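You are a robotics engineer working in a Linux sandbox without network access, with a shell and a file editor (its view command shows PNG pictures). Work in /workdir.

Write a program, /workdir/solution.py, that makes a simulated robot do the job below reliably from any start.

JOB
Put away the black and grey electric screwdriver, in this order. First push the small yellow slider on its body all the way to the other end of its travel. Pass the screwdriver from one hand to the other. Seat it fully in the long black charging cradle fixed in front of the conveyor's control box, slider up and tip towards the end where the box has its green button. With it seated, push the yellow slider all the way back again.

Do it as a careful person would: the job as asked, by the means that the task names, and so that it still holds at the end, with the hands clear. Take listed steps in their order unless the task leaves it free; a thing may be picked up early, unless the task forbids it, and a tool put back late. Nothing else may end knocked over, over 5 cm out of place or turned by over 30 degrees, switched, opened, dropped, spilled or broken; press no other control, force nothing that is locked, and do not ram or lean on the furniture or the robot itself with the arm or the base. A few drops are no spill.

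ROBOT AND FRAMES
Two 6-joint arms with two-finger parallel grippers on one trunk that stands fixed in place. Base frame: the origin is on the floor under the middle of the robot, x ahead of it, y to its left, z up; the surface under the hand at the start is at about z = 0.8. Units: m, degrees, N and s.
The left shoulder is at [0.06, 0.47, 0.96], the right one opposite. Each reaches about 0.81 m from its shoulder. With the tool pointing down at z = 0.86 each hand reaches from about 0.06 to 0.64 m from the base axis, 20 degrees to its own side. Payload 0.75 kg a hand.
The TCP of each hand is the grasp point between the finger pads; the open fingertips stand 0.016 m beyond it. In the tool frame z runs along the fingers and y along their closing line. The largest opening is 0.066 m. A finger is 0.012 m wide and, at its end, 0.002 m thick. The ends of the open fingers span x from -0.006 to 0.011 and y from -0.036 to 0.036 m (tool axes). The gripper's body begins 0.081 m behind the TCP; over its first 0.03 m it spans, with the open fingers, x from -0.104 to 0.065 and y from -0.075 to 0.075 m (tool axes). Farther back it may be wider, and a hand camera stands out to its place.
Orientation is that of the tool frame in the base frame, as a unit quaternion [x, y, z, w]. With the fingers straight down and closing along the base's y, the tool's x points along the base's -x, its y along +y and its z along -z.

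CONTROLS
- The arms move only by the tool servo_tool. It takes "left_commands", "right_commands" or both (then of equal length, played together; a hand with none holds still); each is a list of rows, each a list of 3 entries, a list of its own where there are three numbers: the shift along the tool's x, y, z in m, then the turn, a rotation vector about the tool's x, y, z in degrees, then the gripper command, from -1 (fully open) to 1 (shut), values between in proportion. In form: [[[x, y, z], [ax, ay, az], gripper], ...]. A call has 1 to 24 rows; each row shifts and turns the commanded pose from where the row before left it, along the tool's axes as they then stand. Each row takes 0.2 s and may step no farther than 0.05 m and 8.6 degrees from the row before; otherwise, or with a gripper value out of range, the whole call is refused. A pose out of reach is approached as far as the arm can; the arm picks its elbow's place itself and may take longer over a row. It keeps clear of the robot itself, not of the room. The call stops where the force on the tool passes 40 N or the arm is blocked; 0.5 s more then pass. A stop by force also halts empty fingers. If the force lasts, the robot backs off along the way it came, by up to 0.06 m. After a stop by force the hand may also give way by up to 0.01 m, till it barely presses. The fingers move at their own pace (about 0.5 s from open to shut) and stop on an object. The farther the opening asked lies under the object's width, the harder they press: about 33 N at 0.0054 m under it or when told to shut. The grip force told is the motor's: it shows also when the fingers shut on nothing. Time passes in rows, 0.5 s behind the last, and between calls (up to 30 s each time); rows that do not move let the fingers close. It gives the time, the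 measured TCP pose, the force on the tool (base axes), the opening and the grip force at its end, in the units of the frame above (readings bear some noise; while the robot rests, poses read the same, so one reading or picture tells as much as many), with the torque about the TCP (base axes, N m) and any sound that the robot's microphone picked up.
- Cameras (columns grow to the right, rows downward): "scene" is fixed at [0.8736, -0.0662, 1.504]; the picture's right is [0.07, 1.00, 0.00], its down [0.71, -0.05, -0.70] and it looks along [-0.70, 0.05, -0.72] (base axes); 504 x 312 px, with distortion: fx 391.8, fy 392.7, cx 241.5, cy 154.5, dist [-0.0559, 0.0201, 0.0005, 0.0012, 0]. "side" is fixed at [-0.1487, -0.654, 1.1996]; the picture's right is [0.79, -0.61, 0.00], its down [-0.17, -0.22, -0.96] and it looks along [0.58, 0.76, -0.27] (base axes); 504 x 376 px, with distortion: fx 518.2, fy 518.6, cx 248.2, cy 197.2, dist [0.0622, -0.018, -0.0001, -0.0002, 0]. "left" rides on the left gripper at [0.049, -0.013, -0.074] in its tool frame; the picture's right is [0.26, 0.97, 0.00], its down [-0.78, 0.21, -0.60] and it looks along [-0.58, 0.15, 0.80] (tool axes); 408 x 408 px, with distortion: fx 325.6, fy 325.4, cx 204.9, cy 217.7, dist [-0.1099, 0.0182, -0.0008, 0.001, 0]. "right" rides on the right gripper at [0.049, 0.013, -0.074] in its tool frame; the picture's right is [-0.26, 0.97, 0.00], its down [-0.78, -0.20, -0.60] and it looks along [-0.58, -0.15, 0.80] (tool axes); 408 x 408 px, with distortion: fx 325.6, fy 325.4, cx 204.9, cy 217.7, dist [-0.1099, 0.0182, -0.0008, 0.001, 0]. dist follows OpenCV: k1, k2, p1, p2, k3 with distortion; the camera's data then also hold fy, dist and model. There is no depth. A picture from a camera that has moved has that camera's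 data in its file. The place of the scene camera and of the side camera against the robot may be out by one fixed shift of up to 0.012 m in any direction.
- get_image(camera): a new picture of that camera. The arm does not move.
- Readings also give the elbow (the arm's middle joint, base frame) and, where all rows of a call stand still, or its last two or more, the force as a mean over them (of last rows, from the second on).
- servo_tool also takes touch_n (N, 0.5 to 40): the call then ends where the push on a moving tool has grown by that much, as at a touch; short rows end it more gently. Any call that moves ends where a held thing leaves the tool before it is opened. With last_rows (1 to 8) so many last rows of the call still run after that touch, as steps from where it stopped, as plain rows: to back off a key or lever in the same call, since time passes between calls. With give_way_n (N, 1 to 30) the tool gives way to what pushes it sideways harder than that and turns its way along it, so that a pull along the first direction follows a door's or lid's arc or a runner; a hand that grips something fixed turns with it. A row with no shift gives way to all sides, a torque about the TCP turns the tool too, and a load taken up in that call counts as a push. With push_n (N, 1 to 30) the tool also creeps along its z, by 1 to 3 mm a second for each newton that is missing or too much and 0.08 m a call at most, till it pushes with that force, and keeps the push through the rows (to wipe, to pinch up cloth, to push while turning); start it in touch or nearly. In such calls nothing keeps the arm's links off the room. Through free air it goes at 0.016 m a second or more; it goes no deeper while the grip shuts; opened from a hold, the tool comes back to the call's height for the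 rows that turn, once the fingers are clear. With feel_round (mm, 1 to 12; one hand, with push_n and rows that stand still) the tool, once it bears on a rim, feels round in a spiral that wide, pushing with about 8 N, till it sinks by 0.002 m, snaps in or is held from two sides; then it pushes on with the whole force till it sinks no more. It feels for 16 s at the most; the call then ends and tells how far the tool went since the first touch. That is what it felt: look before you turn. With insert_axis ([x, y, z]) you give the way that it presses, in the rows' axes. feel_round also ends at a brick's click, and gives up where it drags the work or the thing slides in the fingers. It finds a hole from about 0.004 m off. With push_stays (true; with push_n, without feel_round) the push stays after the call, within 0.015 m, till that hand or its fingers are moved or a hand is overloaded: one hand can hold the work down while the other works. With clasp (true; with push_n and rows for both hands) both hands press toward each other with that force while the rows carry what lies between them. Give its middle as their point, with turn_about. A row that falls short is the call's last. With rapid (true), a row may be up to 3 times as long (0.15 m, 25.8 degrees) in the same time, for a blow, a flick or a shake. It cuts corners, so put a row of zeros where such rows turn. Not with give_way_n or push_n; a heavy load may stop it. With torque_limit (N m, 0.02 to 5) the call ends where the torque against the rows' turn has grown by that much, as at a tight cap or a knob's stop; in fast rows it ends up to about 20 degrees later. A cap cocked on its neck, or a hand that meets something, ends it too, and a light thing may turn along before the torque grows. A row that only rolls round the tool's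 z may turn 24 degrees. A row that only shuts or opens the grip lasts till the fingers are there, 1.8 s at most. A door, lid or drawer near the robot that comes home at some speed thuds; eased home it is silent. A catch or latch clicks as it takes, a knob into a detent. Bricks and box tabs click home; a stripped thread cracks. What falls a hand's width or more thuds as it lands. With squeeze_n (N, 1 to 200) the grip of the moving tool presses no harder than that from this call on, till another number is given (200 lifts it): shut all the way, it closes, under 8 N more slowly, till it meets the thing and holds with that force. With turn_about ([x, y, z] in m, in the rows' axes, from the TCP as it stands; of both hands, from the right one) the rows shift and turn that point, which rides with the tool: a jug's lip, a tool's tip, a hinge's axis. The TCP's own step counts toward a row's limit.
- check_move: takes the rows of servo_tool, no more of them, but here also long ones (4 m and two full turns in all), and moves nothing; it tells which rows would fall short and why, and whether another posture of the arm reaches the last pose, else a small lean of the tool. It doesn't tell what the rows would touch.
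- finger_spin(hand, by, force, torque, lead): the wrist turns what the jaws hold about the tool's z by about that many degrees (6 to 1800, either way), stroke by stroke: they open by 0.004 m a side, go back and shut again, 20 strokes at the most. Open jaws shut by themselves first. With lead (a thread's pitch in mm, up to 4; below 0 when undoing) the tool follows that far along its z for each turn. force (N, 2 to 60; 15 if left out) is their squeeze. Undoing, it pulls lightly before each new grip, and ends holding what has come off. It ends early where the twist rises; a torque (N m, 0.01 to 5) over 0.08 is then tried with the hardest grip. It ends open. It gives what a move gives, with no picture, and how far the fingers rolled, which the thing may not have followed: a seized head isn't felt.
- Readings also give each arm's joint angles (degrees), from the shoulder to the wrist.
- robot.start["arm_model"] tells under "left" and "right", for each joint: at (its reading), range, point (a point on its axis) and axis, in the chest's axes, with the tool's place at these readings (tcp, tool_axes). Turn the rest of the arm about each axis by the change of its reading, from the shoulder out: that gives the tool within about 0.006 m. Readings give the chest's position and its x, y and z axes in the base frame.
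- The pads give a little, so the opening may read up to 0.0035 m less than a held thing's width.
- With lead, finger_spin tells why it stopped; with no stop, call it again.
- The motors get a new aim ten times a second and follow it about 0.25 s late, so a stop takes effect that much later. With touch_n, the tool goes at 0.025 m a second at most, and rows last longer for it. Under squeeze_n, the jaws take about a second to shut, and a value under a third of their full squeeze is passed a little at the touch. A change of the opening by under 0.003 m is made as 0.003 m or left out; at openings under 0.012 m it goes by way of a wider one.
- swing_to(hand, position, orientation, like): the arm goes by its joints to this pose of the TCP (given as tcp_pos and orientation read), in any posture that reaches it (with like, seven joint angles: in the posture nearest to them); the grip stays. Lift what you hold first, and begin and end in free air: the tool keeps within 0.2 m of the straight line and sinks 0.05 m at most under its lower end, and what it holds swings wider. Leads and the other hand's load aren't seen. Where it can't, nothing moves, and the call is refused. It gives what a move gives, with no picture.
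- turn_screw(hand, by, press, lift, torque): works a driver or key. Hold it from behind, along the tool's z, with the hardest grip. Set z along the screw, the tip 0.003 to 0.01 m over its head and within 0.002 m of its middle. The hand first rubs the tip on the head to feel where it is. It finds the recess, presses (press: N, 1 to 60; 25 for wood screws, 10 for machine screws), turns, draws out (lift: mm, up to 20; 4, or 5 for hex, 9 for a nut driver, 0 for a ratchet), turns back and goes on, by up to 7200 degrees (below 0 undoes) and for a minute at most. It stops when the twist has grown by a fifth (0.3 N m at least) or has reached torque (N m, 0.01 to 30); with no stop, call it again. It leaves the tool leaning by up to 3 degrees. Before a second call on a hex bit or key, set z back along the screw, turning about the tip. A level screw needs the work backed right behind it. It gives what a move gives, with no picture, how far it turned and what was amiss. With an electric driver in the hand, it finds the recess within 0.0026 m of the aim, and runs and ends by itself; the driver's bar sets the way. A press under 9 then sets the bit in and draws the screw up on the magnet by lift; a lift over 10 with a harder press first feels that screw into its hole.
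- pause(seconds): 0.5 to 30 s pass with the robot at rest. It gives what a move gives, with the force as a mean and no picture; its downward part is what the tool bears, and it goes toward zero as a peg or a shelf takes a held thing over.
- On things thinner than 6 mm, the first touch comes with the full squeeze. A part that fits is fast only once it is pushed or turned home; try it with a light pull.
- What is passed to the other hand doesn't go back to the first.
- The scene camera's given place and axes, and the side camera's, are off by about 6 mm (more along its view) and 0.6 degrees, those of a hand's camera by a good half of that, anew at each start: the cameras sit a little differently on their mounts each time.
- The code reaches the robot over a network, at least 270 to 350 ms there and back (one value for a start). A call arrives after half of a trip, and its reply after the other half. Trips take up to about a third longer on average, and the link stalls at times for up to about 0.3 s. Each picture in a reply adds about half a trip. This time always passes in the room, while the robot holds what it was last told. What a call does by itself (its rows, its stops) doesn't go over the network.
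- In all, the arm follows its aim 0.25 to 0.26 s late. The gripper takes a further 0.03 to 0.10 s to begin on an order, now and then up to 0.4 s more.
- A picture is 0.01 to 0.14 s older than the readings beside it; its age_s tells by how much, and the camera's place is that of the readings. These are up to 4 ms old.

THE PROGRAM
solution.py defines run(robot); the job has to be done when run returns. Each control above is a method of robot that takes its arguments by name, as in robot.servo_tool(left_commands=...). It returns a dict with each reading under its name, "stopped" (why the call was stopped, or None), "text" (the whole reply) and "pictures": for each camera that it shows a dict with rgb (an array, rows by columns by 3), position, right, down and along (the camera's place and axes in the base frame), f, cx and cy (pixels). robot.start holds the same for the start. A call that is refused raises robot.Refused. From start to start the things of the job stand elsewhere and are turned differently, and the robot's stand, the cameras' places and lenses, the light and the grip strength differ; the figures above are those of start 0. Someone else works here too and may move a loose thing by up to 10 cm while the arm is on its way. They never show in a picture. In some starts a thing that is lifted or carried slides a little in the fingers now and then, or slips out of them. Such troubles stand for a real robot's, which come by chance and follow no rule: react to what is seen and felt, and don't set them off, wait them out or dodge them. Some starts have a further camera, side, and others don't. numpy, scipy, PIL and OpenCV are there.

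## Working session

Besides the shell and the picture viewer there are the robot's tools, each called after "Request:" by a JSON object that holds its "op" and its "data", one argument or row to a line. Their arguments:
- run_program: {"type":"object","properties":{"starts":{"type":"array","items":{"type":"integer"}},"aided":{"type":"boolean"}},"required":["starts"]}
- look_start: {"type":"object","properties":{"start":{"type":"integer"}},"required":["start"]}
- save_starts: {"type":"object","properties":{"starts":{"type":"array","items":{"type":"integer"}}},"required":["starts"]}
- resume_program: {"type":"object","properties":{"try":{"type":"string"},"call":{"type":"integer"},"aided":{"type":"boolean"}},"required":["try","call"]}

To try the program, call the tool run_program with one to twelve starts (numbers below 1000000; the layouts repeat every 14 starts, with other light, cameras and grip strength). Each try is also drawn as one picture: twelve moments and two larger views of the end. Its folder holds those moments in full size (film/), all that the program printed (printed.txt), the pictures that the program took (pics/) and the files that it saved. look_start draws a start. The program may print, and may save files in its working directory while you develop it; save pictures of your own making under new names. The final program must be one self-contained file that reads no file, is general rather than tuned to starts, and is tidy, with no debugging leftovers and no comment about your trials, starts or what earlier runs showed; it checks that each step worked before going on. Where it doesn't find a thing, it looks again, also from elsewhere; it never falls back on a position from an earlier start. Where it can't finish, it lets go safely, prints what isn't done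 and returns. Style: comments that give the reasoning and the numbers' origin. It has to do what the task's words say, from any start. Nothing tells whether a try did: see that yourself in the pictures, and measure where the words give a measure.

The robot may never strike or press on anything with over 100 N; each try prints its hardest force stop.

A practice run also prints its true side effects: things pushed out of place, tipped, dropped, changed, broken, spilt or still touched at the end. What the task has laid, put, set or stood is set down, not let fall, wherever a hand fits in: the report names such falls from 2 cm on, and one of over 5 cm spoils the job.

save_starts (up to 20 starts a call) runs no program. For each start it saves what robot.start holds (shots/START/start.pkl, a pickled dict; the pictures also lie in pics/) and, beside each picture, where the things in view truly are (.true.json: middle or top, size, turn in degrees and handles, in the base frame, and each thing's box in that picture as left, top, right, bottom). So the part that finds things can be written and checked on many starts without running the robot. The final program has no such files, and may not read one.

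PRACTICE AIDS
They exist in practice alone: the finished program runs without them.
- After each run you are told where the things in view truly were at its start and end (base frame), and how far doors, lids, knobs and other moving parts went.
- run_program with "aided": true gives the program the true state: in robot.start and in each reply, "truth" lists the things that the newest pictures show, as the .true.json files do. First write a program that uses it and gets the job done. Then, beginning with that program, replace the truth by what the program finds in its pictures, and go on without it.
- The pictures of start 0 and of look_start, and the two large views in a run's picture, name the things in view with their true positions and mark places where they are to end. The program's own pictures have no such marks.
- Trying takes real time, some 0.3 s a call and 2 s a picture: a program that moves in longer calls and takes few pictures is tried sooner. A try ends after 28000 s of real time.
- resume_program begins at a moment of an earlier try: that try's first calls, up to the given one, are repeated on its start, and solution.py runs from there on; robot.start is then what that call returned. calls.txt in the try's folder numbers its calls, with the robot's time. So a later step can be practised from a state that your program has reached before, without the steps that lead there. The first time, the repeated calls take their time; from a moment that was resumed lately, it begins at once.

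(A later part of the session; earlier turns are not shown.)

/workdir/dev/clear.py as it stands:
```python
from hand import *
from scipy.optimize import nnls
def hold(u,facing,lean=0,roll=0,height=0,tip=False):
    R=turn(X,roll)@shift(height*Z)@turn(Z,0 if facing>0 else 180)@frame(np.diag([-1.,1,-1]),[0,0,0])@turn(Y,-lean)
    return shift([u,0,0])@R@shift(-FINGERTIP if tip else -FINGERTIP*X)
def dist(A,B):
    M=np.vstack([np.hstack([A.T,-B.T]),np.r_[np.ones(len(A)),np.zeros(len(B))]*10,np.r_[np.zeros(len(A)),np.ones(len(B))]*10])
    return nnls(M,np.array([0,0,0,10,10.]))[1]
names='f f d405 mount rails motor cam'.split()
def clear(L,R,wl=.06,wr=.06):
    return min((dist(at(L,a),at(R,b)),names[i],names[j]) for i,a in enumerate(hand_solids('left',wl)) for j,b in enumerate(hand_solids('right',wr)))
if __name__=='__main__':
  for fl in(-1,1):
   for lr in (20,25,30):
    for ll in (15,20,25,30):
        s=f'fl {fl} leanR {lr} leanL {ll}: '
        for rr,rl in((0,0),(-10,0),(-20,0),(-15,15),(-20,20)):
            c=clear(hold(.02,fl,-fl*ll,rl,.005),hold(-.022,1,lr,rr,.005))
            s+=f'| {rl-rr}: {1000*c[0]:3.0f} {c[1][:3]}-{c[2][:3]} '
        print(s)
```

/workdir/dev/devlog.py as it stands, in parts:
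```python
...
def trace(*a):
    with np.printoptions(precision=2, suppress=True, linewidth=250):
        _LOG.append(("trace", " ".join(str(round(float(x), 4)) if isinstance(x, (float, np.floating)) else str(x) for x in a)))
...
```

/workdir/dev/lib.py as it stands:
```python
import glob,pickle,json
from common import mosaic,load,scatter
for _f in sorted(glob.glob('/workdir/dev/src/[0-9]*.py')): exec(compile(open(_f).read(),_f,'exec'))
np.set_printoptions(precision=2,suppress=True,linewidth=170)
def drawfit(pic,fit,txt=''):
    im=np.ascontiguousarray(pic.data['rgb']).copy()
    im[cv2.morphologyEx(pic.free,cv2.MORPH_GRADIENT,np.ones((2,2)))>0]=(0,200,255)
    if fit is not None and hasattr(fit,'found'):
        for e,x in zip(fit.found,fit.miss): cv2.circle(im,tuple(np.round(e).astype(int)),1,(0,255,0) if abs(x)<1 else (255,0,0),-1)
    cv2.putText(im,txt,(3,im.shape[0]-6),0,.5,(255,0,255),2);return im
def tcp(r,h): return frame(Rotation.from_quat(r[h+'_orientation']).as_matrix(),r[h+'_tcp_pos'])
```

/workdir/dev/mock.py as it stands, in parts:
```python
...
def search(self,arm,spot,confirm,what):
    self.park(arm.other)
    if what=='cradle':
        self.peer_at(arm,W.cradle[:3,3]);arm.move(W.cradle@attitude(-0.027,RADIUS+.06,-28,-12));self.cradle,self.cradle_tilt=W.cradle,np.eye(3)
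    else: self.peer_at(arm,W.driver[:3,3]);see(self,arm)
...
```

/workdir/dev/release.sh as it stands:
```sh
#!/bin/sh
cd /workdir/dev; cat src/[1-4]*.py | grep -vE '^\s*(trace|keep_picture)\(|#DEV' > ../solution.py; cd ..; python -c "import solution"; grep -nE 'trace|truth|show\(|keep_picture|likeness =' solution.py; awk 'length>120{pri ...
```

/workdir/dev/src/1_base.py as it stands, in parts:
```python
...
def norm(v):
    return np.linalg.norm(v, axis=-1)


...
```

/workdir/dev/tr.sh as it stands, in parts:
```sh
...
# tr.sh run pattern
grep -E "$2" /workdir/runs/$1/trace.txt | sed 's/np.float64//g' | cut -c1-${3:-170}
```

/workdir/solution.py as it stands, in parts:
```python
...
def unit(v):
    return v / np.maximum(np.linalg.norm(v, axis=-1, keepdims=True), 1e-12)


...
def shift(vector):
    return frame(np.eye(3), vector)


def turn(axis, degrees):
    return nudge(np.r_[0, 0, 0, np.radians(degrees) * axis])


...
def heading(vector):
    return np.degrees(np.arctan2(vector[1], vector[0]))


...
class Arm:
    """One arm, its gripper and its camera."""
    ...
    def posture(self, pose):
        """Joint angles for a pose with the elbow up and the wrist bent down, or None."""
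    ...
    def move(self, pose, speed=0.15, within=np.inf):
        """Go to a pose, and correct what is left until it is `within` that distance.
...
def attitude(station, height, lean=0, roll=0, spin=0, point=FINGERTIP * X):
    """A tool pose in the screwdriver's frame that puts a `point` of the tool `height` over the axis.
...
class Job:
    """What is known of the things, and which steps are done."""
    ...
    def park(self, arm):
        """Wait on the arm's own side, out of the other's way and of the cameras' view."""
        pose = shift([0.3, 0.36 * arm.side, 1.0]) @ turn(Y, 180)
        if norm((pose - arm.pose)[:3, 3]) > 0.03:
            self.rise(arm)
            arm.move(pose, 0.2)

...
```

View /workdir/view/a.png

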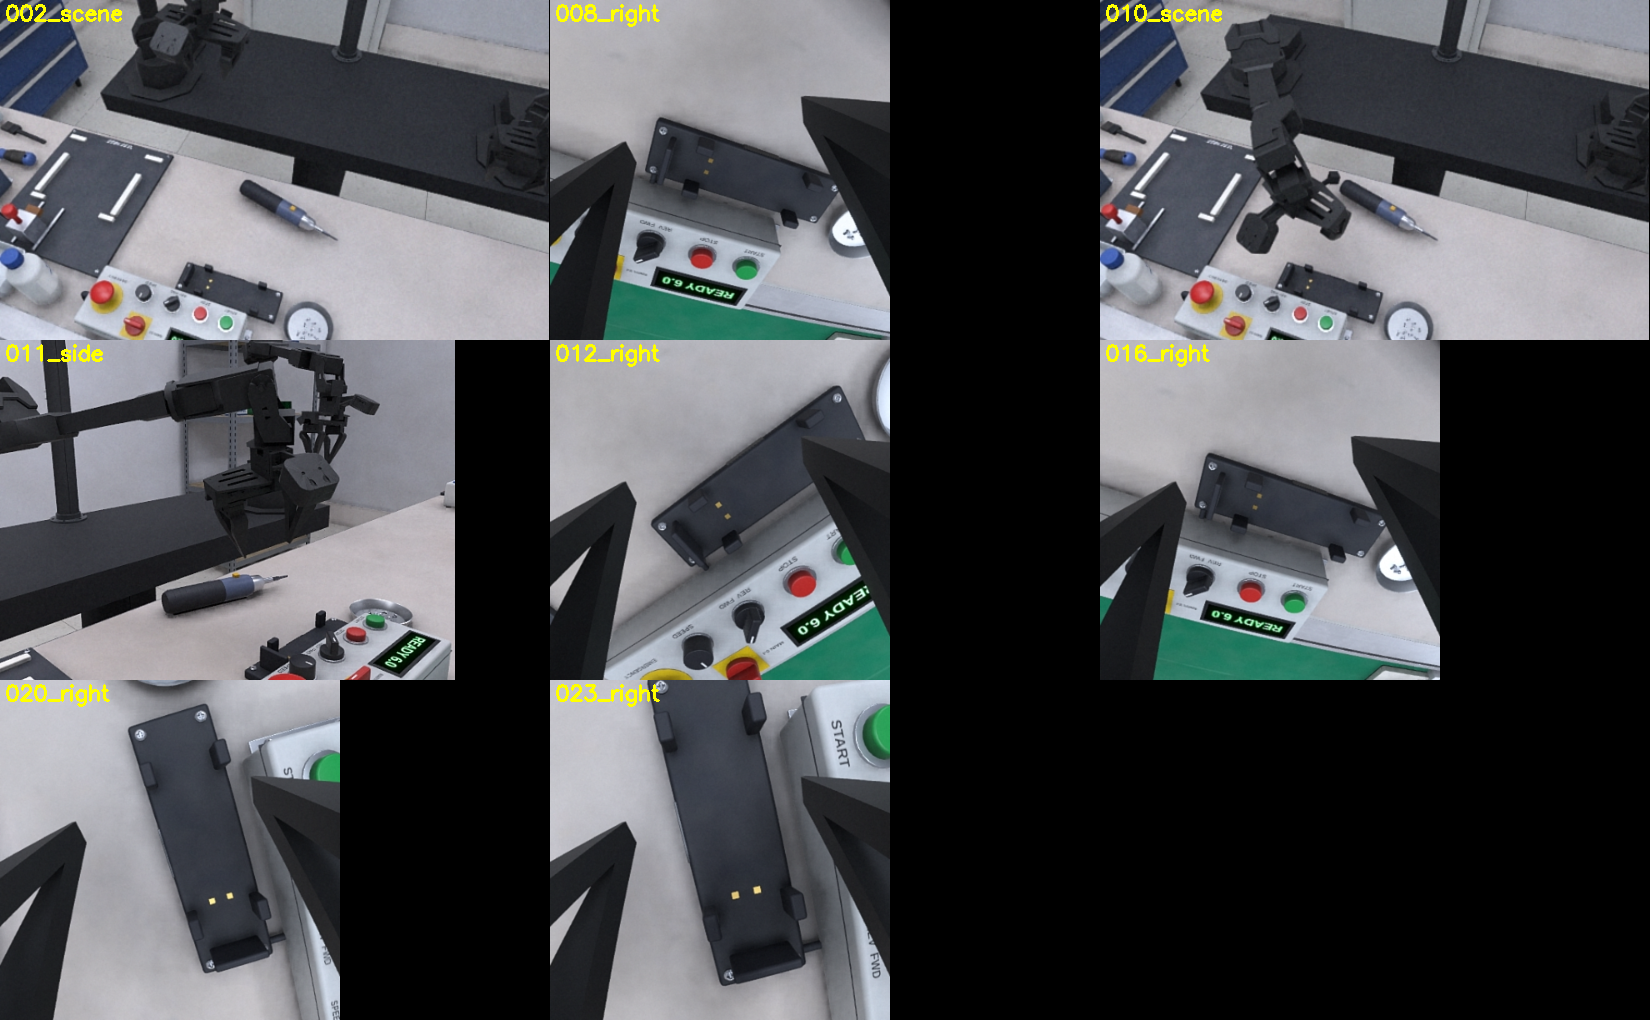

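Request:
{"op": "run_program", "data": {
  "starts": [118,111],
  "aided": true
}}

```text
start 118: the program ran to its end; ended at 326 s after 169 calls; force stops 2, the hardest at 40 N; side effects: none; picture: runs/025_start118/film.png
truly, at the start (base frame, m): screwdriver direction slider middle [0.369, -0.006, 0.841], slid to 0.0 (shut 0.0, open 0.009); electric screwdriver middle [0.359, -0.042, 0.819], turned -106.0 degrees; charging cradle top [0.567, -0.05, 0.812], turned -90.0 degrees; screwdriver bit middle [0.394, 0.078, 0.819], turned to 0.0 degrees (shut 0.0, open 360.0); screwdriver chuck middle [0.387, 0.053, 0.819], slid to -0.0 (shut 0.0, open 0.003); pan head screw middle [0.57, 0.081, 0.807], turned 137.0 degrees; steel screw dish middle [0.584, 0.085, 0.809], turned -90.0 degrees; green start button middle [0.638, -0.048, 0.866], slid to -0.0 (shut 0.0, open 0.004); red stop button middle [0.638, -0.095, 0.866], slid to -0.0 (shut 0.0, open 0.004); belt speed dial middle [0.638, -0.202, 0.87], turned to 0.0 degrees (shut -135.0, open 135.0); belt direction switch middle [0.638, -0.147, 0.87], turned to 45.0 degrees (shut -45.0, open 45.0); emergency stop button middle [0.665, -0.263, 0.884], slid to 0.0 (shut 0.0, open 0.006)
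truly, at the end (base frame, m): screwdriver direction slider middle [0.568, -0.012, 0.853], slid to 0.0 (shut 0.0, open 0.009); electric screwdriver middle [0.568, -0.049, 0.831], turned -90.0 degrees; charging cradle top [0.567, -0.05, 0.812], turned -90.0 degrees; contact block slider middle [0.586, -0.51, 0.845], slid to 0.045 (shut 0.0, open 0.045); lid middle [0.678, -0.41, 0.943], turned -90.0 degrees; black test lead middle [0.589, -0.594, 0.866]; emergency stop button middle [0.665, -0.263, 0.884], slid to 0.0 (shut 0.0, open 0.006); belt speed dial middle [0.638, -0.202, 0.87], turned to 0.0 degrees (shut -135.0, open 135.0); detergent bottle middle [0.678, -0.41, 0.874], turned -90.0 degrees; belt direction switch middle [0.638, -0.147, 0.87], turned to 45.0 degrees (shut -45.0, open 45.0); screwdriver bit middle [0.568, 0.076, 0.831], turned to 0.0 degrees (shut 0.0, open 360.0); cross screwdriver middle [0.43, -0.74, 0.815], turned -86.0 degrees; antistatic brush middle [0.35, -0.731, 0.805], turned -96.0 degrees; steel screw dish middle [0.584, 0.085, 0.809], turned -90.0 degrees; screwdriver chuck middle [0.568, 0.05, 0.831], slid to -0.0 (shut 0.0, open 0.003); main switch middle [0.692, -0.19, 0.87], turned to 90.0 degrees (shut 0.0, open 90.0)
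truly, parts that move: screwdriver direction slider slides from 0 (shut) to 9 (open) mm: 0 at the start, 0 to 9 on the way, 0 at the end; screwdriver bit turns from 0 (shut) to 360 (open) degrees: 0 at the start, 0 to 0 on the way, 0 at the end; screwdriver chuck slides from 0 (shut) to 3 (open) mm: -0 at the start, -0 to -0 on the way, -0 at the end; green start button slides from 0 (shut) to 4 (open) mm: -0 at the start, -0 to -0 on the way, -0 at the end; red stop button slides from 0 (shut) to 4 (open) mm: -0 at the start, -0 to -0 on the way, -0 at the end; belt speed dial turns from -135 (shut) to 135 (open) degrees: 0 at the start, 0 to 0 on the way, 0 at the end; belt direction switch turns from -45 (shut) to 45 (open) degrees: 45 at the start, 45 to 45 on the way, 45 at the end; emergency stop button slides from 0 (shut) to 6 (open) mm: 0 at the start, 0 to 0 on the way, 0 at the end
Starting over from where things are: stopped in row 15 (right hand): the force on the tool passed its limit at 40 N (the readings are from after the stop); the commanded pose is now the measured one
Starting over from where things are: stopped in row 6 (right hand): the force on the tool passed its limit at 40 N (the readings are from after the stop); the commanded pose is now the measured one
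Done.

start 111: the program ran to its end; ended at 186 s after 92 calls; force stops 0; side effects: none; picture: runs/025_start111/film.png
truly, at the start (base frame, m): screwdriver direction slider middle [0.416, 0.013, 0.841], slid to 0.0 (shut 0.0, open 0.009); electric screwdriver middle [0.43, -0.021, 0.819], turned -68.0 degrees; charging cradle top [0.567, -0.15, 0.812], turned -90.0 degrees; screwdriver bit middle [0.383, 0.094, 0.819], turned to 0.0 degrees (shut 0.0, open 360.0); screwdriver chuck middle [0.392, 0.07, 0.819], slid to -0.0 (shut 0.0, open 0.003); green start button middle [0.638, -0.148, 0.866], slid to -0.0 (shut 0.0, open 0.004); red stop button middle [0.638, -0.195, 0.866], slid to -0.0 (shut 0.0, open 0.004); belt direction switch middle [0.638, -0.247, 0.87], turned to 45.0 degrees (shut -45.0, open 45.0); belt speed dial middle [0.638, -0.302, 0.87], turned to 0.0 degrees (shut -135.0, open 135.0); steel screw dish middle [0.655, -0.05, 0.809], turned -90.0 degrees; main switch middle [0.692, -0.29, 0.87], turned to 90.0 degrees (shut 0.0, open 90.0); emergency stop button middle [0.665, -0.363, 0.884], slid to 0.0 (shut 0.0, open 0.006)
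truly, at the end (base frame, m): screwdriver direction slider middle [0.568, -0.113, 0.853], slid to 0.0 (shut 0.0, open 0.009); electric screwdriver middle [0.568, -0.15, 0.831], turned -90.0 degrees; charging cradle top [0.567, -0.15, 0.812], turned -90.0 degrees; belt speed dial middle [0.638, -0.302, 0.87], turned to 0.0 degrees (shut -135.0, open 135.0); belt direction switch middle [0.638, -0.247, 0.87], turned to 45.0 degrees (shut -45.0, open 45.0); emergency stop button middle [0.665, -0.363, 0.884], slid to 0.0 (shut 0.0, open 0.006); red stop button middle [0.638, -0.195, 0.866], slid to -0.0 (shut 0.0, open 0.004); lid middle [0.678, -0.51, 0.943], turned -90.0 degrees; contact block slider middle [0.586, -0.61, 0.845], slid to 0.045 (shut 0.0, open 0.045); green start button middle [0.638, -0.148, 0.866], slid to -0.0 (shut 0.0, open 0.004); main switch middle [0.692, -0.29, 0.87], turned to 90.0 degrees (shut 0.0, open 90.0); yellow code scanner middle [0.585, 0.61, 0.813], turned -90.0 degrees; scan button middle [0.585, 0.622, 0.826], slid to -0.0 (shut 0.0, open 0.002); detergent bottle middle [0.678, -0.51, 0.874], turned -90.0 degrees; screwdriver chuck middle [0.569, -0.051, 0.831], slid to -0.0 (shut 0.0, open 0.003)
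truly, parts that move: screwdriver direction slider slides from 0 (shut) to 9 (open) mm: 0 at the start, 0 to 9 on the way, 0 at the end; screwdriver bit turns from 0 (shut) to 360 (open) degrees: 0 at the start, 0 to 0 on the way, 0 at the end; screwdriver chuck slides from 0 (shut) to 3 (open) mm: -0 at the start, -0 to -0 on the way, -0 at the end; green start button slides from 0 (shut) to 4 (open) mm: -0 at the start, -0 to -0 on the way, -0 at the end; red stop button slides from 0 (shut) to 4 (open) mm: -0 at the start, -0 to -0 on the way, -0 at the end; belt direction switch turns from -45 (shut) to 45 (open) degrees: 45 at the start, 45 to 45 on the way, 45 at the end; belt speed dial turns from -135 (shut) to 135 (open) degrees: 0 at the start, 0 to 0 on the way, 0 at the end; main switch turns from 0 (shut) to 90 (open) degrees: 90 at the start, 90 to 90 on the way, 90 at the end
Done.
```

```bash
cd /workdir/dev; sed -n 200p src/3_arm.py; sed 's/np.float64//g' ../runs/025_start118/trace.txt | cut -c1-230 | head -24; echo ...; grep -n -B32 -A12 "row 6" ../runs/025_start118/trace.txt | sed 's/np.float64//g' | cut -c1-230 | tail -48
```

```text
        trace("play", self.name, len(rows), "dq", path[-1] - path[0], "short", (path[-1] - self.joints)[:3], "mm", 1000 * (self.forward(path[-1])[0] - self.told)[:3, 3], self.reply[self.name + "_wrist_force"], round(self.joints[2]))
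1 play left 10 dq [-27.73 -35.74  42.92  -0.01  -7.74 -27.73] short [ 0.6   0.21 -0.23] mm [-1.3 -0.2  0.2] [12.7, -6.7, 2.0] 119
4 mount right 0.9091 [ 1.62  2.23  0.68 -0.23  1.47  4.19]
5 mount left 1.0 [ 1.06 -3.44  7.86 -0.42 -1.27  5.82]
5 hints [(0.94, array([ 0.57, -0.05,  0.81])), (0.42, array([ 0.55, -0.04,  0.81]))]
6 play right 11 dq [ -9.79  39.13 -36.08   0.01  -3.64 -49.36] short [-0.01 -0.56  0.53] mm [ 0.42 -0.21  2.6 ] [-25.1, -20.8, -8.2] 43
7 mount right 0.9848 [ 1.49  2.17  0.71 -0.76  2.81  5.12]
7 peer [ 0.57 -0.05  0.81] 0.6885
8 STOPPED stopped in row 15 (right hand): the force on the tool passed its limit at 40 N (the readings are from after the stop); the commanded pose is now the measured one
8 TROUBLE stopped in row 15 (right hand): the force on the tool passed its limit at 40 N (the readings are from after the stop); the commanded pose is now the measured one | TRUE [0.359, -0.042, 0.819] y-106.0 t0 s0.0
12 hints [(0.95, array([ 0.57, -0.05,  0.81])), (0.72, array([ 0.58, -0.02,  0.81])), (0.46, array([ 0.55, -0.04,  0.81]))]
13 play right 12 dq [  4.47  -8.17   9.5  -14.52   3.42 -49.26] short [-0.21  1.45 -1.33] mm [ 1.3  -0.21 -6.8 ] [26.9, 23.3, 6.8] 44
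14 peer [ 0.57 -0.05  0.81] 0.7112
16 play right 29 dq [ -3.37   5.39   4.85  17.67 -34.77 119.92] short [-0.18  0.04 -0.03] mm [1.33 0.05 0.62] [17.4, 11.7, -1.1] 49
17 cradle 0.9462 88 (576.9 -40.1 819.7 h93.0 s1.1 r-4.6)
18 play right 4 dq [ -3.19  -2.88  12.95   5.98 -11.34 -14.6 ] short [ 0.05 -0.06  0.19] mm [-0.05 -0.02 -0.44] [24.2, 16.8, -1.7] 62
19 cradle 0.9494 75 (568.8 -47.0 817.2 h92.4 s-0.5 r-0.3)
20 play right 20 dq [ -7.85 -63.03  60.51 -24.43  24.47 -79.48] short [ 0.25  0.11 -0.53] mm [-0.8 -0.2  2.1] [12.8, 7.0, 2.5] 122
24 hints [(0.88, array([ 0.35, -0.04,  0.8 ])), (0.66, array([ 0.34, -0.02,  0.82]))]
25 play left 16 dq [ 36.65  55.52 -70.34  -0.64  15.26 -24.03] short [-0.09 -1.29 -0.03] mm [ 0.32 -0.35 12.2 ] [-14.4, 25.0, -6.2] 49
26 peer [ 0.35 -0.04  0.8 ] 0.8519
27 see left OK 0.99 140 slider 0.0368 (368.7 -30.9 810.2 h69.8 s2.5 r0.4) tip [ 26.09  61.12 130.64] | TRUE [0.359, -0.042, 0.819] y-106.0 t0 s0.0
28 play left 10 dq [-11.91   0.21  11.43  16.54 -20.69  24.5 ] short [ 0.04 -0.43  0.34] mm [-0.41  1.3   2.06] [4.4, -6.2, 4.7] 60
29 see left OK 0.87 130 slider 0.0369 (358.4 -34.9 807.1 h69.5 s0.9 r-0.8) tip [ 50.19 -10.63  80.84] | TRUE [0.359, -0.042, 0.819] y-106.0 t0 s0.0
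30 play left 2 dq [ 1.23 -2.23  4.06 -1.47 -2.38  0.38] short [0.1  0.01 0.58] mm [-1.13  0.23 -3.11] [17.6, -20.0, -0.3] 64
...
67-70 slid [-0.   -0.01 -0.01 -0.07  0.1  -0.03] 0.0371
68-71 play right 11 dq [-13.8    6.03 -14.16  -1.62   9.86  -2.72] short [ 0.18  0.22 -1.07] mm [2.37 3.98 3.92] [-18.4, -11.9, -3.3] 85
69-72 play right 2 dq [ 0.19  0.22 -1.07 -0.24  0.29  0.57] short [-0.07 -0.06  0.09] mm [ 0.56 -0.32  0.42] [-17.4, -12.4, -2.3] 84
70-73 see right OK 0.95 163 slider None (488.5 -48.9 869.2 h92.1 s-0.0 r0.3) tip [-22.84  -2.45 -11.43] | TRUE [0.488, -0.052, 0.865] y-90.0 t0 s0.009
71-73 slid [-0.01 -0.02  0.02  0.02  0.04 -0.03] 0.0371
72-74 play right 10 dq [ -4.84  13.14 -25.37  -2.3   12.85   0.4 ] short [ 0.13 -0.29  0.48] mm [0.01 0.18 0.57] [-25.7, -15.2, -4.1] 58
73-75 play right 9 dq [ 0.13  2.84  2.69  1.61 -5.56 -2.74] short [-0.15  0.14  0.08] mm [-0.09 -1.42 -2.03] [1.2, -0.3, 4.1] 60
74-75 lowered (1.4 -0.2 -0.9 h-0.1 s0.1 r-0.2) | TRUE [0.568, -0.047, 0.831] y-90.0 t1 s0.009
75-77 play right 8 dq [ 0.   -4.24 -3.85 -2.81  7.49  4.15] short [-0.08  0.74 -0.37] mm [ 0.49 -1.01 -6.3 ] [-2.5, -1.1, -9.4] 57
76-79 play right 2 dq [ 1.73  1.53  0.76  6.57 -3.27 -3.64] short [ 0.22  0.05 -0.48] mm [-0.6   2.99  2.62] [0.8, 0.1, 5.6] 58
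77-80 see right OK 0.99 82 slider 0.0282 (571.7 -42.9 831.3 h92.0 s0.5 r-0.7) tip [ 5.97 12.02 48.45] | TRUE [0.568, -0.047, 0.831] y-90.0 t0 s0.009
78-80 seat? [ 3.29 -3.75 -4.75] (3.3 -3.5 -5.1 h-0.3 s0.5 r-0.7) | TRUE [0.568, -0.047, 0.831] y-90.0 t0 s0.009
79-81 play right 20 dq [  1.76   1.42  -9.5   -8.37   3.99 -82.58] short [-0.04 -1.19  2.03] mm [-1.68 -1.33  2.17] [-24.9, -17.9, -3.2] 46
80-82 see right OK 0.89 95 slider 0.0279 (572.2 -42.0 833.8 h91.9 s-0.6 r-0.2) tip [14.92 -1.11 75.98] | TRUE [0.568, -0.047, 0.831] y-90.0 t0 s0.009
81-83 play right 3 dq [ 0.41  1.25  3.66 -0.07 -4.79 -1.31] short [-0.12  0.13 -0.07] mm [-0.26 -1.35 -1.65] [5.1, 3.6, 6.5] 50
82-84 see right OK 0.71 65 slider 0.0279 (571.5 -43.0 835.3 h91.5 s-1.1 r-0.3) tip [17.4  -1.13 43.74] | TRUE [0.568, -0.047, 0.831] y-90.0 t0 s0.009
83-86 play right 2 dq [ 0.72  1.83 -2.65 -1.36  0.74  2.18] short [ 0.11  0.29 -0.3 ] mm [-0.36  0.38 -1.96] [-26.3, -18.6, -1.4] 49
84-87 play right 2 dq [ 0.11  0.29 -0.3  -0.38  0.22  0.31] short [-0.09 -0.07  0.2 ] mm [-0.06 -0.32 -0.17] [-2.1, -3.1, 3.6] 48
85-88 play right 3 dq [-0.09  0.63  1.19  0.86 -1.71 -1.03] short [0.04 0.18 0.47] mm [-0.75 -1.02 -5.06] [-3.6, -3.2, 6.8] 49
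86-88 push -1.9548 3.1804 | TRUE [0.568, -0.047, 0.831] y-90.0 t0 s0.0085
87-89 play right 3 dq [ 0.37  1.05 -0.72 -0.56 -0.12  0.45] short [-0.01  0.1   0.9 ] mm [-2.97 -2.08 -7.52] [-24.4, -18.9, 4.0] 47
88-89 push 3.122 3.1132 | TRUE [0.568, -0.047, 0.831] y-90.0 t0 s0.007
89-90 play right 2 dq [ 0.4   0.8  -1.3  -0.57  1.35  0.81] short [ 0.36  0.35 -0.17] mm [-1.8   2.1  -3.33] [-22.2, -19.2, 3.5] 46
90-90 push 4.0201 3.2795 | TRUE [0.568, -0.047, 0.831] y-90.0 t2 s0.0066
91-91 play right 2 dq [ 0.43  0.52 -0.53 -0.71  0.12  0.53] short [ 0.08  0.27 -0.04] mm [-1.52  0.6  -3.18] [3.6, -0.7, 8.2] 46
92-91 push 6.3415 3.2399 | TRUE [0.568, -0.047, 0.831] y-90.0 t2 s0.0045
93-92 SOUND heard: click
94-92 play right 2 dq [ 0.27  0.74 -0.92 -0.1   0.53  0.52] short [-0.23  0.07  0.44] mm [ 0.12 -1.78 -3.27] [-20.3, -19.0, 5.7] 44
95-92 push 11.0504 3.2196 | TRUE [0.567, -0.047, 0.832] y-90.0 t4 s0.0001
96-93 play right 3 dq [-0.09 -0.68 -2.9  -0.48  3.73  1.05] short [-0.15 -0.42 -1.67] mm [ 5.77  0.83 15.68] [6.0, 4.3, -7.6] 43
97-94 play right 4 dq [-0.15 -0.43 -1.66 -0.54  0.43  0.8 ] short [-0.03 -0.04  0.76] mm [-0.24 -0.58 -3.62] [-5.7, -3.9, -9.0] 41
98-96 see right OK 0.64 65 slider 0.0367 (572.8 -41.2 835.3 h93.0 s-1.4 r-0.5) tip [35.88 -2.07 58.33] | TRUE [0.568, -0.047, 0.831] y-90.0 t0 s0.0001
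99:97 STOPPED stopped in row 6 (right hand): the force on the tool passed its limit at 40 N (the readings are from after the stop); the commanded pose is now the measured one
100:97 TROUBLE stopped in row 6 (right hand): the force on the tool passed its limit at 40 N (the readings are from after the stop); the commanded pose is now the measured one | TRUE [0.568, -0.047, 0.831] y-90.0 t0 s0.0001
101-101 hints [(0.66, array([ 0.56, -0.05,  0.8 ])), (0.65, array([ 0.6 , -0.03,  0.8 ])), (0.61, array([0.54, 0.01, 0.81]))]
102-102 play right 13 dq [  3.12 -17.94  13.09 -18.7   32.74 -36.02] short [-0.2   0.11 -0.18] mm [ 0.24 -1.57 -0.2 ] [21.9, 18.8, 2.1] 55
103-103 peer [ 0.56 -0.05  0.8 ] 0.621
104-104 see right OK 0.79 55 slider 0.0379 (557.7 -21.4 824.5 h94.7 s2.0 r4.2) tip [-91.13 107.2  125.93] | TRUE [0.568, -0.047, 0.831] y-90.0 t0 s0.0001
105-105 play right 10 dq [  1.14  11.43  -3.98   4.47 -39.16  30.94] short [-0.15  0.12 -0.44] mm [2.33 0.12 2.05] [-18.9, -17.9, -0.3] 51
106-106 see right OK 0.5 62 slider 0.0371 (571.0 -39.5 833.1 h93.7 s0.2 r1.2) tip [33.92 14.33 70.16] | TRUE [0.568, -0.047, 0.831] y-90.0 t0 s0.0001
107-107 play right 2 dq [-1.58 -0.01 -2.31 -1.29  2.94  0.35] short [ 0.04  0.01 -1.08] mm [1.17 1.67 6.4 ] [-0.4, -0.6, 1.8] 50
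108-108 see right OK 0.62 58 slider 0.0373 (569.5 -40.0 833.2 h93.6 s-0.2 r0.7) tip [14.11  0.05 74.25] | TRUE [0.568, -0.047, 0.831] y-90.0 t0 s0.0001
109-109 play right 21 dq [-5.88  1.4   4.51 26.42  0.31 71.54] short [-0.1   0.45  0.4 ] mm [-1.75 -2.13 -8.19] [15.1, 11.8, -5.2] 54
110-110 see right OK 0.97 77 slider 0.0373 (571.2 -42.8 831.5 h91.9 s0.7 r-0.4) tip [17.41  8.92 55.77] | TRUE [0.568, -0.047, 0.831] y-90.0 t0 s0.0001
111-112 play right 4 dq [-2.19  0.31  3.26 -3.91 -1.08  1.33] short [ 0.05 -0.61  0.77] mm [-2.07 -1.77  1.28] [5.6, 4.1, 5.2] 57
112-113 play right 2 dq [ 0.05 -0.61  0.77 -0.44  0.06  0.24] short [ 0.18  0.38 -0.51] mm [ 1.53  2.73 -0.32] [27.4, 16.7, -3.5] 58
```

```bash
cd /workdir/dev; cat > fr.py <<'E'
import re,glob,numpy as np,collections
import matplotlib
E
cat > fr.py <<'E'
import re,glob,numpy as np,collections
D=collections.defaultdict(list)
for f in sorted(glob.glob('../runs/0*_start*/trace.txt')):
    s=int(re.search(r'start(\d+)',f)[1])
    for l in open(f):
        m=re.match(r'\d+ play (\w+) (\d+) dq \[(.*?)\].*\] \[(.*?)\] (\d+)$',l.strip())
        if m:
            F=np.array(eval('['+m[4]+']'));dq=np.array(m[3].split(),float)
            D[s,m[1]].append((int(m[5]),np.linalg.norm(F),dq[1],dq[2]))
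allr=np.vstack([np.array(v) for v in D.values()])
for lo in range(30,125,5):
    r=allr[(allr[:,0]>=lo)&(allr[:,0]<lo+5)]
    if len(r): print(lo,len(r),np.round(np.percentile(r[:,1],[50,90,99,100]),1))
out=[]
for k,v in D.items():
    v=np.array(v);v=v[v[:,0]<100]
    if len(v)>10: out.append((np.percentile(v[:,1]*np.sin(np.radians(v[:,0]-11)/2)**.6,95),k,v[:,0].min(),v[:,1].max()))
out.sort(reverse=True)
for o in out[:14]+out[-3:]: print(np.round(o[0],1),o[1],o[2],round(o[3],1))
print(len(out),np.round(np.percentile([o[0] for o in out],[10,50,90]),1))
E
python fr.py; grep -l "passed its limit" ../runs/*/printed.txt; cat devlog.py; cat mock.py | head -120
```

```text
30 1 [35.9 35.9 35.9 35.9]
35 19 [13.3 34.  35.4 35.7]
40 102 [27.4 33.9 36.2 38.7]
45 315 [26.2 31.4 34.  35.4]
50 481 [19.6 29.5 33.4 34.9]
55 670 [19.1 27.3 32.2 35.7]
60 567 [15.5 27.1 29.9 31.4]
65 744 [17.6 24.7 28.8 37.2]
70 358 [13.2 24.2 26.8 29.2]
75 419 [10.7 22.8 26.4 29.2]
80 589 [14.4 22.  24.1 27.9]
85 572 [14.9 21.9 25.1 25.8]
90 209 [16.5 19.9 20.7 22.4]
95 181 [15.9 19.8 23.4 24.1]
100 156 [14.1 18.5 22.5 22.8]
105 190 [13.2 16.1 19.8 20.3]
110 158 [12.8 16.9 21.1 21.7]
115 375 [12.8 14.6 15.6 16.4]
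120 62 [13.1 14.5 15.  15.1]
19.4 (6, 'left') 47.0 37.2
18.8 (20, 'right') 49.0 35.7
18.2 (8, 'left') 41.0 34.1
18.2 (118, 'left') 49.0 29.5
18.1 (6, 'right') 42.0 34.5
18.1 (118, 'right') 36.0 38.7
18.1 (34, 'right') 44.0 31.8
17.9 (48, 'right') 40.0 32.3
17.8 (34, 'left') 42.0 32.1
17.8 (24, 'right') 43.0 31.0
17.8 (111, 'left') 43.0 33.3
17.6 (20, 'left') 52.0 29.2
17.3 (48, 'left') 46.0 28.2
17.2 (27, 'left') 41.0 35.2
13.5 (28, 'right') 58.0 22.6
13.3 (28, 'left') 80.0 19.8
13.2 (23, 'left') 49.0 25.7
76 [14.1 15.8 17.8]
../runs/008_start2/printed.txt
../runs/008_start6/printed.txt
../runs/011_start16/printed.txt
../runs/011_start20/printed.txt
../runs/013_start16/printed.txt
../runs/018_start13/printed.txt
../runs/024_start118/printed.txt
../runs/025_start118/printed.txt


# ---- development only
import pickle as _pickle
_LOG = []
def trace(*a):
    with np.printoptions(precision=2, suppress=True, linewidth=250):
        _LOG.append(("trace", " ".join(str(round(float(x), 4)) if isinstance(x, (float, np.floating)) else str(x) for x in a)))
class _Spy:
    def __init__(s, r): s._r = r; s.start = r.start; s.Refused = r.Refused
    def __getattr__(s, n):
        def f(**k):
            r = getattr(s._r, n)(**k); _LOG.append((n, k, r))
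            if r.get("stopped"): trace("STOPPED", r["stopped"])
            for l in r["text"].split("\n"):
                if "sound" in l or "heard" in l: trace("SOUND", l)
            return r
        return f
def truth(r, tag=""):
    T = {t["name"]: t for t in r.get("truth", [])}
    if "electric screwdriver" in T:
        d = T["electric screwdriver"]; s = T.get("screwdriver direction slider", {})
        return f"| TRUE {d['centre']} y{d['yaw']} t{d['tilt']} s{s.get('now')}"
    return ""
def show(p): return "(%.1f %.1f %.1f h%.1f s%.1f r%.1f)" % (*(1000 * p[:3, 3]), heading(p[:, 0]), slope_of(p), roll_of(p))
_PICS = []
def keep_picture(tag, arm, pic, guess):
    import inspect
    tag = [f.function for f in inspect.stack()[1:6] if f.function not in ("see", "keep_in_sight", "<lambda>")][0]
    _PICS.append(("%d%s" % (sum(e[0] != "trace" for e in _LOG), tag), arm.name, pic.data, arm.gain, pic.pose, arm.mount, arm.width, guess, pic.murky))
_run = run
def run(robot):
    try: _run(_Spy(robot))
    finally:
        _pickle.dump((robot.start, _LOG), open("log.pkl", "wb"))
        _pickle.dump(_PICS, open("pics.pkl", "wb"))
        n = 0; out = []
        for e in _LOG:
            if e[0] == "trace": out.append("%d %s" % (n, e[1]))
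            else: n += 1
        open("trace.txt", "w").write("\n".join(out) + "\n")
from clear import *
import lib,sys,itertools,collections,io,contextlib
from multiprocessing import Pool
EV=[]
lib.trace=lambda *a: EV.append(a) if a[0] in('JOINTWAY','AWKWARD','TROUBLE') else None
lib.truth=lambda *a:'';lib.show=lambda *a:'';lib.keep_picture=lambda *a:None
S0,_=load(0)
def dense(s): return np.vstack([a+(b-a)*t for a,b in itertools.combinations(s,2) for t in(0,.33,.67,1)])
PTS={(n,w):np.vstack([dense(s) for s in hand_solids(n,w)]) for n in('left','right') for w in(0,.037,.05,.066)}
AX=np.linspace(REAR,.143,24);RAD=np.interp(AX,[.06,.092,.1],[.019,.012,.003])
class W: pass
class R:
    start=S0
    class Refused(Exception): pass
def note(k,v): W.min[k]=min(W.min.get(k,(9,0)),(round(float(v),4),where()))
def where():
    f=sys._getframe();o=[]
    while f:
        if '4_job' in f.f_code.co_filename: o.append(f.f_code.co_name)
        f=f.f_back
    return '<'.join(o[:3])
def boxd(p,lo,hi):
    d=np.maximum(lo-p,p-hi);return norm(np.maximum(d,0))+np.minimum(d.max(1),0)
_play=Arm.play
def send(self,rows):
    for r in rows:
        if norm(np.array(r[0]))>.05 or norm(np.array(r[1]))>8.6: EV.append(('REFUSED',where(),norm(np.array(r[0])),norm(np.array(r[1]))));raise Trouble('refused')
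def play(self,path):
    _play(self,path);W.rows+=len(path)+3
    c=W.cradle[:3,3];B=(c+[.046,-.26,-.1],c+[.17,.04,.058]);C=(c+[-.03,-.125,-.1],c+[.03,.075,0]);C2=(c+[-.03,-.108,-.1],c+[.03,.043,.02])
    for q in path[1:]:
        T=self.forward(q)[0];p=at(T,PTS[self.name,round(self.width,3)])
        note('slack',self.slack(q)/1000)
        note('hand-table',p[:,2].min()-TABLE);note('hand-box',boxd(p,*B).min())
        if W.holder is self:
            W.driver=T@W.load;a=at(W.driver,AX[:,None]*X)
            note('load-table',(a[:,2]-RAD).min()-TABLE)
            note('load-box',(boxd(a,*B)-RAD).min())
            if norm((W.driver-W.cradle)[:2,3])>.01: note('load-cradle',(np.minimum(boxd(a,*C),boxd(a,*C2))-RAD).min())
        elif self.width>0:
            l=at(inv(W.driver),p);m=(l[:,0]>REAR)&(l[:,0]<NOSE)
            if m.any(): note('hand-driver',norm(l[m,1:]).min()-RADIUS)
    self.joints=path[-1];self.told=self.forward(path[-1])[0];return path[-1]
def set_fingers(self,width):
    self.grip,self.load=float(1-2*width/OPEN),None;self.width=width
    l=at(inv(W.driver),self.told[:3,3])
    if width==0 and norm(l[1:])<.014:
        self.width=.037
        if W.holder is None: W.holder,W.load=self,inv(self.told)@W.driver
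    elif W.holder is self:
        if self.other.holding: W.holder,W.load=self.other,inv(self.other.told)@W.driver
        else:
            W.holder=None;r=roll_of(W.driver);r=0 if abs(r)<31 else np.sign(r)*max(63,abs(r))
            on=norm((W.driver-W.cradle)[:2,3])<.01
            W.driver=shift([*W.driver[:2,3],TABLE+RADIUS+.012*on])@turn(Z,heading(W.driver[:,0]))@turn(X,r)
Arm.send,Arm.play,Arm.set_fingers=send,play,set_fingers
def see(self,arm,guess=None,lying=True): self.driver,self.slider=W.driver.copy(),W.slider;return True
Arm.look=lambda s:None
def search(self,arm,spot,confirm,what):
    self.park(arm.other)
    if what=='cradle':
        self.peer_at(arm,W.cradle[:3,3]);arm.move(W.cradle@attitude(-0.027,RADIUS+.06,-28,-12));self.cradle,self.cradle_tilt=W.cradle,np.eye(3)
    else: self.peer_at(arm,W.driver[:3,3]);see(self,arm)
def stroke(arm,fingers,limit,force):
    arm.move(fingers(.008,0),.02);arm.move(fingers(.008,.025),.05);W.slider=other_end(W.slider)
Job.see,Job.search,Job.stroke=see,search,staticmethod(stroke)
def sim(a):
    x,y,h,r,passed,cx,cy=a
    W.driver=shift([x,y,TABLE+RADIUS])@turn(Z,h)@turn(X,r);W.cradle=shift([cx,cy,.812])@turn(Z,90);W.slider=SLIDER_REAR if passed else SLIDER_FRONT;W.holder=None;W.min={};W.rows=0;EV.clear()
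    init=Job.__init__
    def i2(s,rb):
        init(s,rb)
        if passed: s.passed=s.pushed=True;s.home=SLIDER_FRONT
    Job.__init__=i2;o=io.StringIO()
    with contextlib.redirect_stdout(o): run(R)
    Job.__init__=init
    return a,o.getvalue().strip().split('\n'),W.min,[e for e in EV if e[0]=='REFUSED'],W.rows
def cases(n,passed,seed=0):
    rng=np.random.default_rng(seed);out=[]
    while len(out)<n:
        cx,cy=rng.choice([.517,.567]),rng.choice([-.15,-.1,-.05])
        x,y=(rng.uniform(.27,.5),rng.uniform(-.25,.1)) if passed else (rng.uniform(.24,.5),rng.uniform(-.22,.44))
        h=rng.uniform(-180,180);r=rng.choice([0,0,0,63,-63]) if passed else 0
        a=at(shift([x,y,0])@turn(Z,h),AX[:,None]*X)
        if (a[:,0]+RAD).max()<cx-.035: out.append((round(x,3),round(y,3),round(h),int(r),passed,float(cx),float(cy)))
    return out
if __name__=='__main__':
    with Pool(2) as p: Rs=p.map(sim,cases(int(sys.argv[1]),sys.argv[2]=='1'))
    print(collections.Counter((len(r[1]),r[1][-1][:8]) for r in Rs),'rows',np.percentile([r[4] for r in Rs],[50,90,100]))
    print(collections.Counter(l[-60:] for r in Rs for l in set(r[1])).most_common(8))
    for r in Rs:
        if r[1][-1]!='Done.' or r[3]: print(r[0],r[1][0][-60:],'|',r[1][-2][-70:],r[3][:1])
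    for k in Rs[0][2].keys()|Rs[1][2].keys():
        v=sorted((r[2][k],r[0]) for r in Rs if k in r[2]);print(k,'p10 %.0f'%(1000*v[len(v)//10][0][0]))
        for e in v[:3]: print('    %.0f'%(1000*e[0][0]),e[0][1],e[1])
```

```bash
cd /workdir/dev; cat >> fr.py <<'E'
print('park readings by layout')
for lay in range(14):
    row=[]
    for (s,n),v in sorted(D.items()):
        if s%14==lay:
            v=np.array(v);m=(v[:,0]>112)&(v[:,2]<-10)&(v[:,3]>10)
            if m.any(): row.append('%d%s:%.1f'%(s,n[0],v[m,1].mean()))
    print(lay,' '.join(row))
E
python fr.py | tail -15
cat > exp7.txt <<'E'


def run(robot):
    job = Job(robot); arm = job.right
    job.park(job.left)
    way = unit((np.array([0.567, -0.05, 0]) - arm.shoulder) * [1, 1, 0])
    def P(d): return shift(arm.shoulder * [1, 1, 0] + d * way + 0.97 * Z) @ turn(Z, heading(-way)) @ attitude(0, 0, 10)
    Arm.slack = lambda s, j: 20
    ds = np.arange(0.4, 0.64, 0.002); el = np.array([(arm.posture(P(d)) if arm.posture(P(d)) is not None else [0] * 3)[2] for d in ds])
    def E(e): return P(np.interp(-e, -el, ds))
    def go(e, v):
        try: arm.move(E(e), v); r = "ok"
        except Trouble as t: r = "STOP" + str(t)[14:18]
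        return "%s e%.0f F%.0f" % (r, arm.joints[2], norm(np.array(arm.reply["right_wrist_force"])))
    for v in (0.15, 0.03):
        for e in (50, 44, 40, 36, 32):
            go(60, 0.15)
            print(v, e, "out", go(e, v), "| back", go(e + 12, v))
E
./release.sh; cat exp7.txt >> ../solution.py
```

```text
park readings by layout
0 0l:12.0 0r:12.3 14l:11.7 14r:10.5 28l:11.8 28r:12.2
1 1l:13.5 1r:12.7 15l:13.7 15r:13.7 29l:13.0 29r:12.8
2 2l:14.6 2r:14.1 16l:13.3 16r:13.9 30l:13.4 30r:14.0 44l:12.1 44r:13.5
3 3l:12.6 3r:12.1 17l:13.4 17r:12.6 31l:11.4 31r:12.6
4 4l:13.8 4r:12.8 18l:12.7 18r:13.6 32l:11.9 32r:14.3 46l:13.7 46r:13.6
5 5l:12.0 5r:14.2 19l:11.3 19r:14.1 33l:12.0 33r:13.6
6 6l:13.3 6r:13.9 20l:13.0 20r:14.3 34l:12.9 34r:14.2 48l:14.5 48r:14.7 118l:13.5 118r:14.1
7 7l:11.6 7r:13.9 21l:11.8 21r:11.3 35l:11.3 35r:13.0
8 8l:13.4 8r:12.9 22l:13.7 22r:11.9
9 9l:12.3 9r:12.0 23l:11.2 23r:10.9
10 10l:12.4 10r:14.4 24l:13.2 24r:14.5
11 11l:11.0 11r:13.5 25l:8.8 25r:13.8 39l:11.5 39r:13.0
12 12l:12.4 12r:12.2 26l:11.8 26r:12.8
13 13l:14.5 13r:13.7 27l:13.6 27r:14.1 111l:13.2 111r:12.9
 1350  8345 65907 solution.py
```

Request:
{"op": "run_program", "data": {
  "starts": [118],
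  "aided": true
}}

```text
start 118: the program ran to its end; ended at 84 s after 31 calls; force stops 2, the hardest at 40 N; side effects: none; picture: runs/026_start118/film.png
truly, at the start (base frame, m): screwdriver direction slider middle [0.369, -0.006, 0.841], slid to 0.0 (shut 0.0, open 0.009); electric screwdriver middle [0.359, -0.042, 0.819], turned -106.0 degrees; charging cradle top [0.567, -0.05, 0.812], turned -90.0 degrees; screwdriver bit middle [0.394, 0.078, 0.819], turned to 0.0 degrees (shut 0.0, open 360.0); screwdriver chuck middle [0.387, 0.053, 0.819], slid to -0.0 (shut 0.0, open 0.003); pan head screw middle [0.57, 0.081, 0.807], turned 137.0 degrees; steel screw dish middle [0.584, 0.085, 0.809], turned -90.0 degrees; green start button middle [0.638, -0.048, 0.866], slid to -0.0 (shut 0.0, open 0.004); red stop button middle [0.638, -0.095, 0.866], slid to -0.0 (shut 0.0, open 0.004); belt speed dial middle [0.638, -0.202, 0.87], turned to 0.0 degrees (shut -135.0, open 135.0); belt direction switch middle [0.638, -0.147, 0.87], turned to 45.0 degrees (shut -45.0, open 45.0); emergency stop button middle [0.665, -0.263, 0.884], slid to 0.0 (shut 0.0, open 0.006)
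truly, at the end (base frame, m): screwdriver direction slider middle [0.369, -0.006, 0.841], slid to 0.0 (shut 0.0, open 0.009); electric screwdriver middle [0.359, -0.042, 0.819], turned -106.0 degrees; charging cradle top [0.567, -0.05, 0.812], turned -90.0 degrees; red stop button middle [0.638, -0.095, 0.866], slid to -0.0 (shut 0.0, open 0.004); belt direction switch middle [0.638, -0.147, 0.87], turned to 45.0 degrees (shut -45.0, open 45.0); green start button middle [0.638, -0.048, 0.866], slid to -0.0 (shut 0.0, open 0.004); belt speed dial middle [0.638, -0.202, 0.87], turned to 0.0 degrees (shut -135.0, open 135.0); main switch middle [0.692, -0.19, 0.87], turned to 90.0 degrees (shut 0.0, open 90.0); emergency stop button middle [0.665, -0.263, 0.884], slid to 0.0 (shut 0.0, open 0.006); screwdriver chuck middle [0.387, 0.053, 0.819], slid to -0.0 (shut 0.0, open 0.003); pan head screw middle [0.57, 0.081, 0.807], turned 137.0 degrees; steel screw dish middle [0.584, 0.085, 0.809], turned -90.0 degrees; screwdriver bit middle [0.394, 0.078, 0.819], turned to 0.0 degrees (shut 0.0, open 360.0); lid middle [0.678, -0.41, 0.943], turned -90.0 degrees; detergent bottle middle [0.678, -0.41, 0.874], turned -90.0 degrees; contact block slider middle [0.586, -0.51, 0.845], slid to 0.045 (shut 0.0, open 0.045)
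truly, parts that move: screwdriver direction slider slides from 0 (shut) to 9 (open) mm: 0 at the start, 0 to 0 on the way, 0 at the end; screwdriver bit turns from 0 (shut) to 360 (open) degrees: 0 at the start, 0 to 0 on the way, 0 at the end; screwdriver chuck slides from 0 (shut) to 3 (open) mm: -0 at the start, -0 to -0 on the way, -0 at the end; green start button slides from 0 (shut) to 4 (open) mm: -0 at the start, -0 to -0 on the way, -0 at the end; red stop button slides from 0 (shut) to 4 (open) mm: -0 at the start, -0 to -0 on the way, -0 at the end; belt speed dial turns from -135 (shut) to 135 (open) degrees: 0 at the start, 0 to 0 on the way, 0 at the end; belt direction switch turns from -45 (shut) to 45 (open) degrees: 45 at the start, 45 to 45 on the way, 45 at the end; emergency stop button slides from 0 (shut) to 6 (open) mm: 0 at the start, 0 to 0 on the way, 0 at the end
0.15 50 out ok e50 F31 | back ok e61 F30
0.15 44 out ok e44 F34 | back ok e56 F31
0.15 40 out ok e41 F35 | back ok e51 F33
0.15 36 out ok e36 F36 | back ok e47 F37
0.15 32 out ok e32 F37 | back ok e44 F38
0.03 50 out ok e49 F31 | back ok e62 F27
0.03 44 out ok e43 F33 | back ok e55 F31
0.03 40 out ok e40 F36 | back ok e51 F33
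0.03 36 out ok e35 F35 | back STOP 4 ( e36 F35
0.03 32 out ok e33 F37 | back STOP 3 ( e32 F35
```

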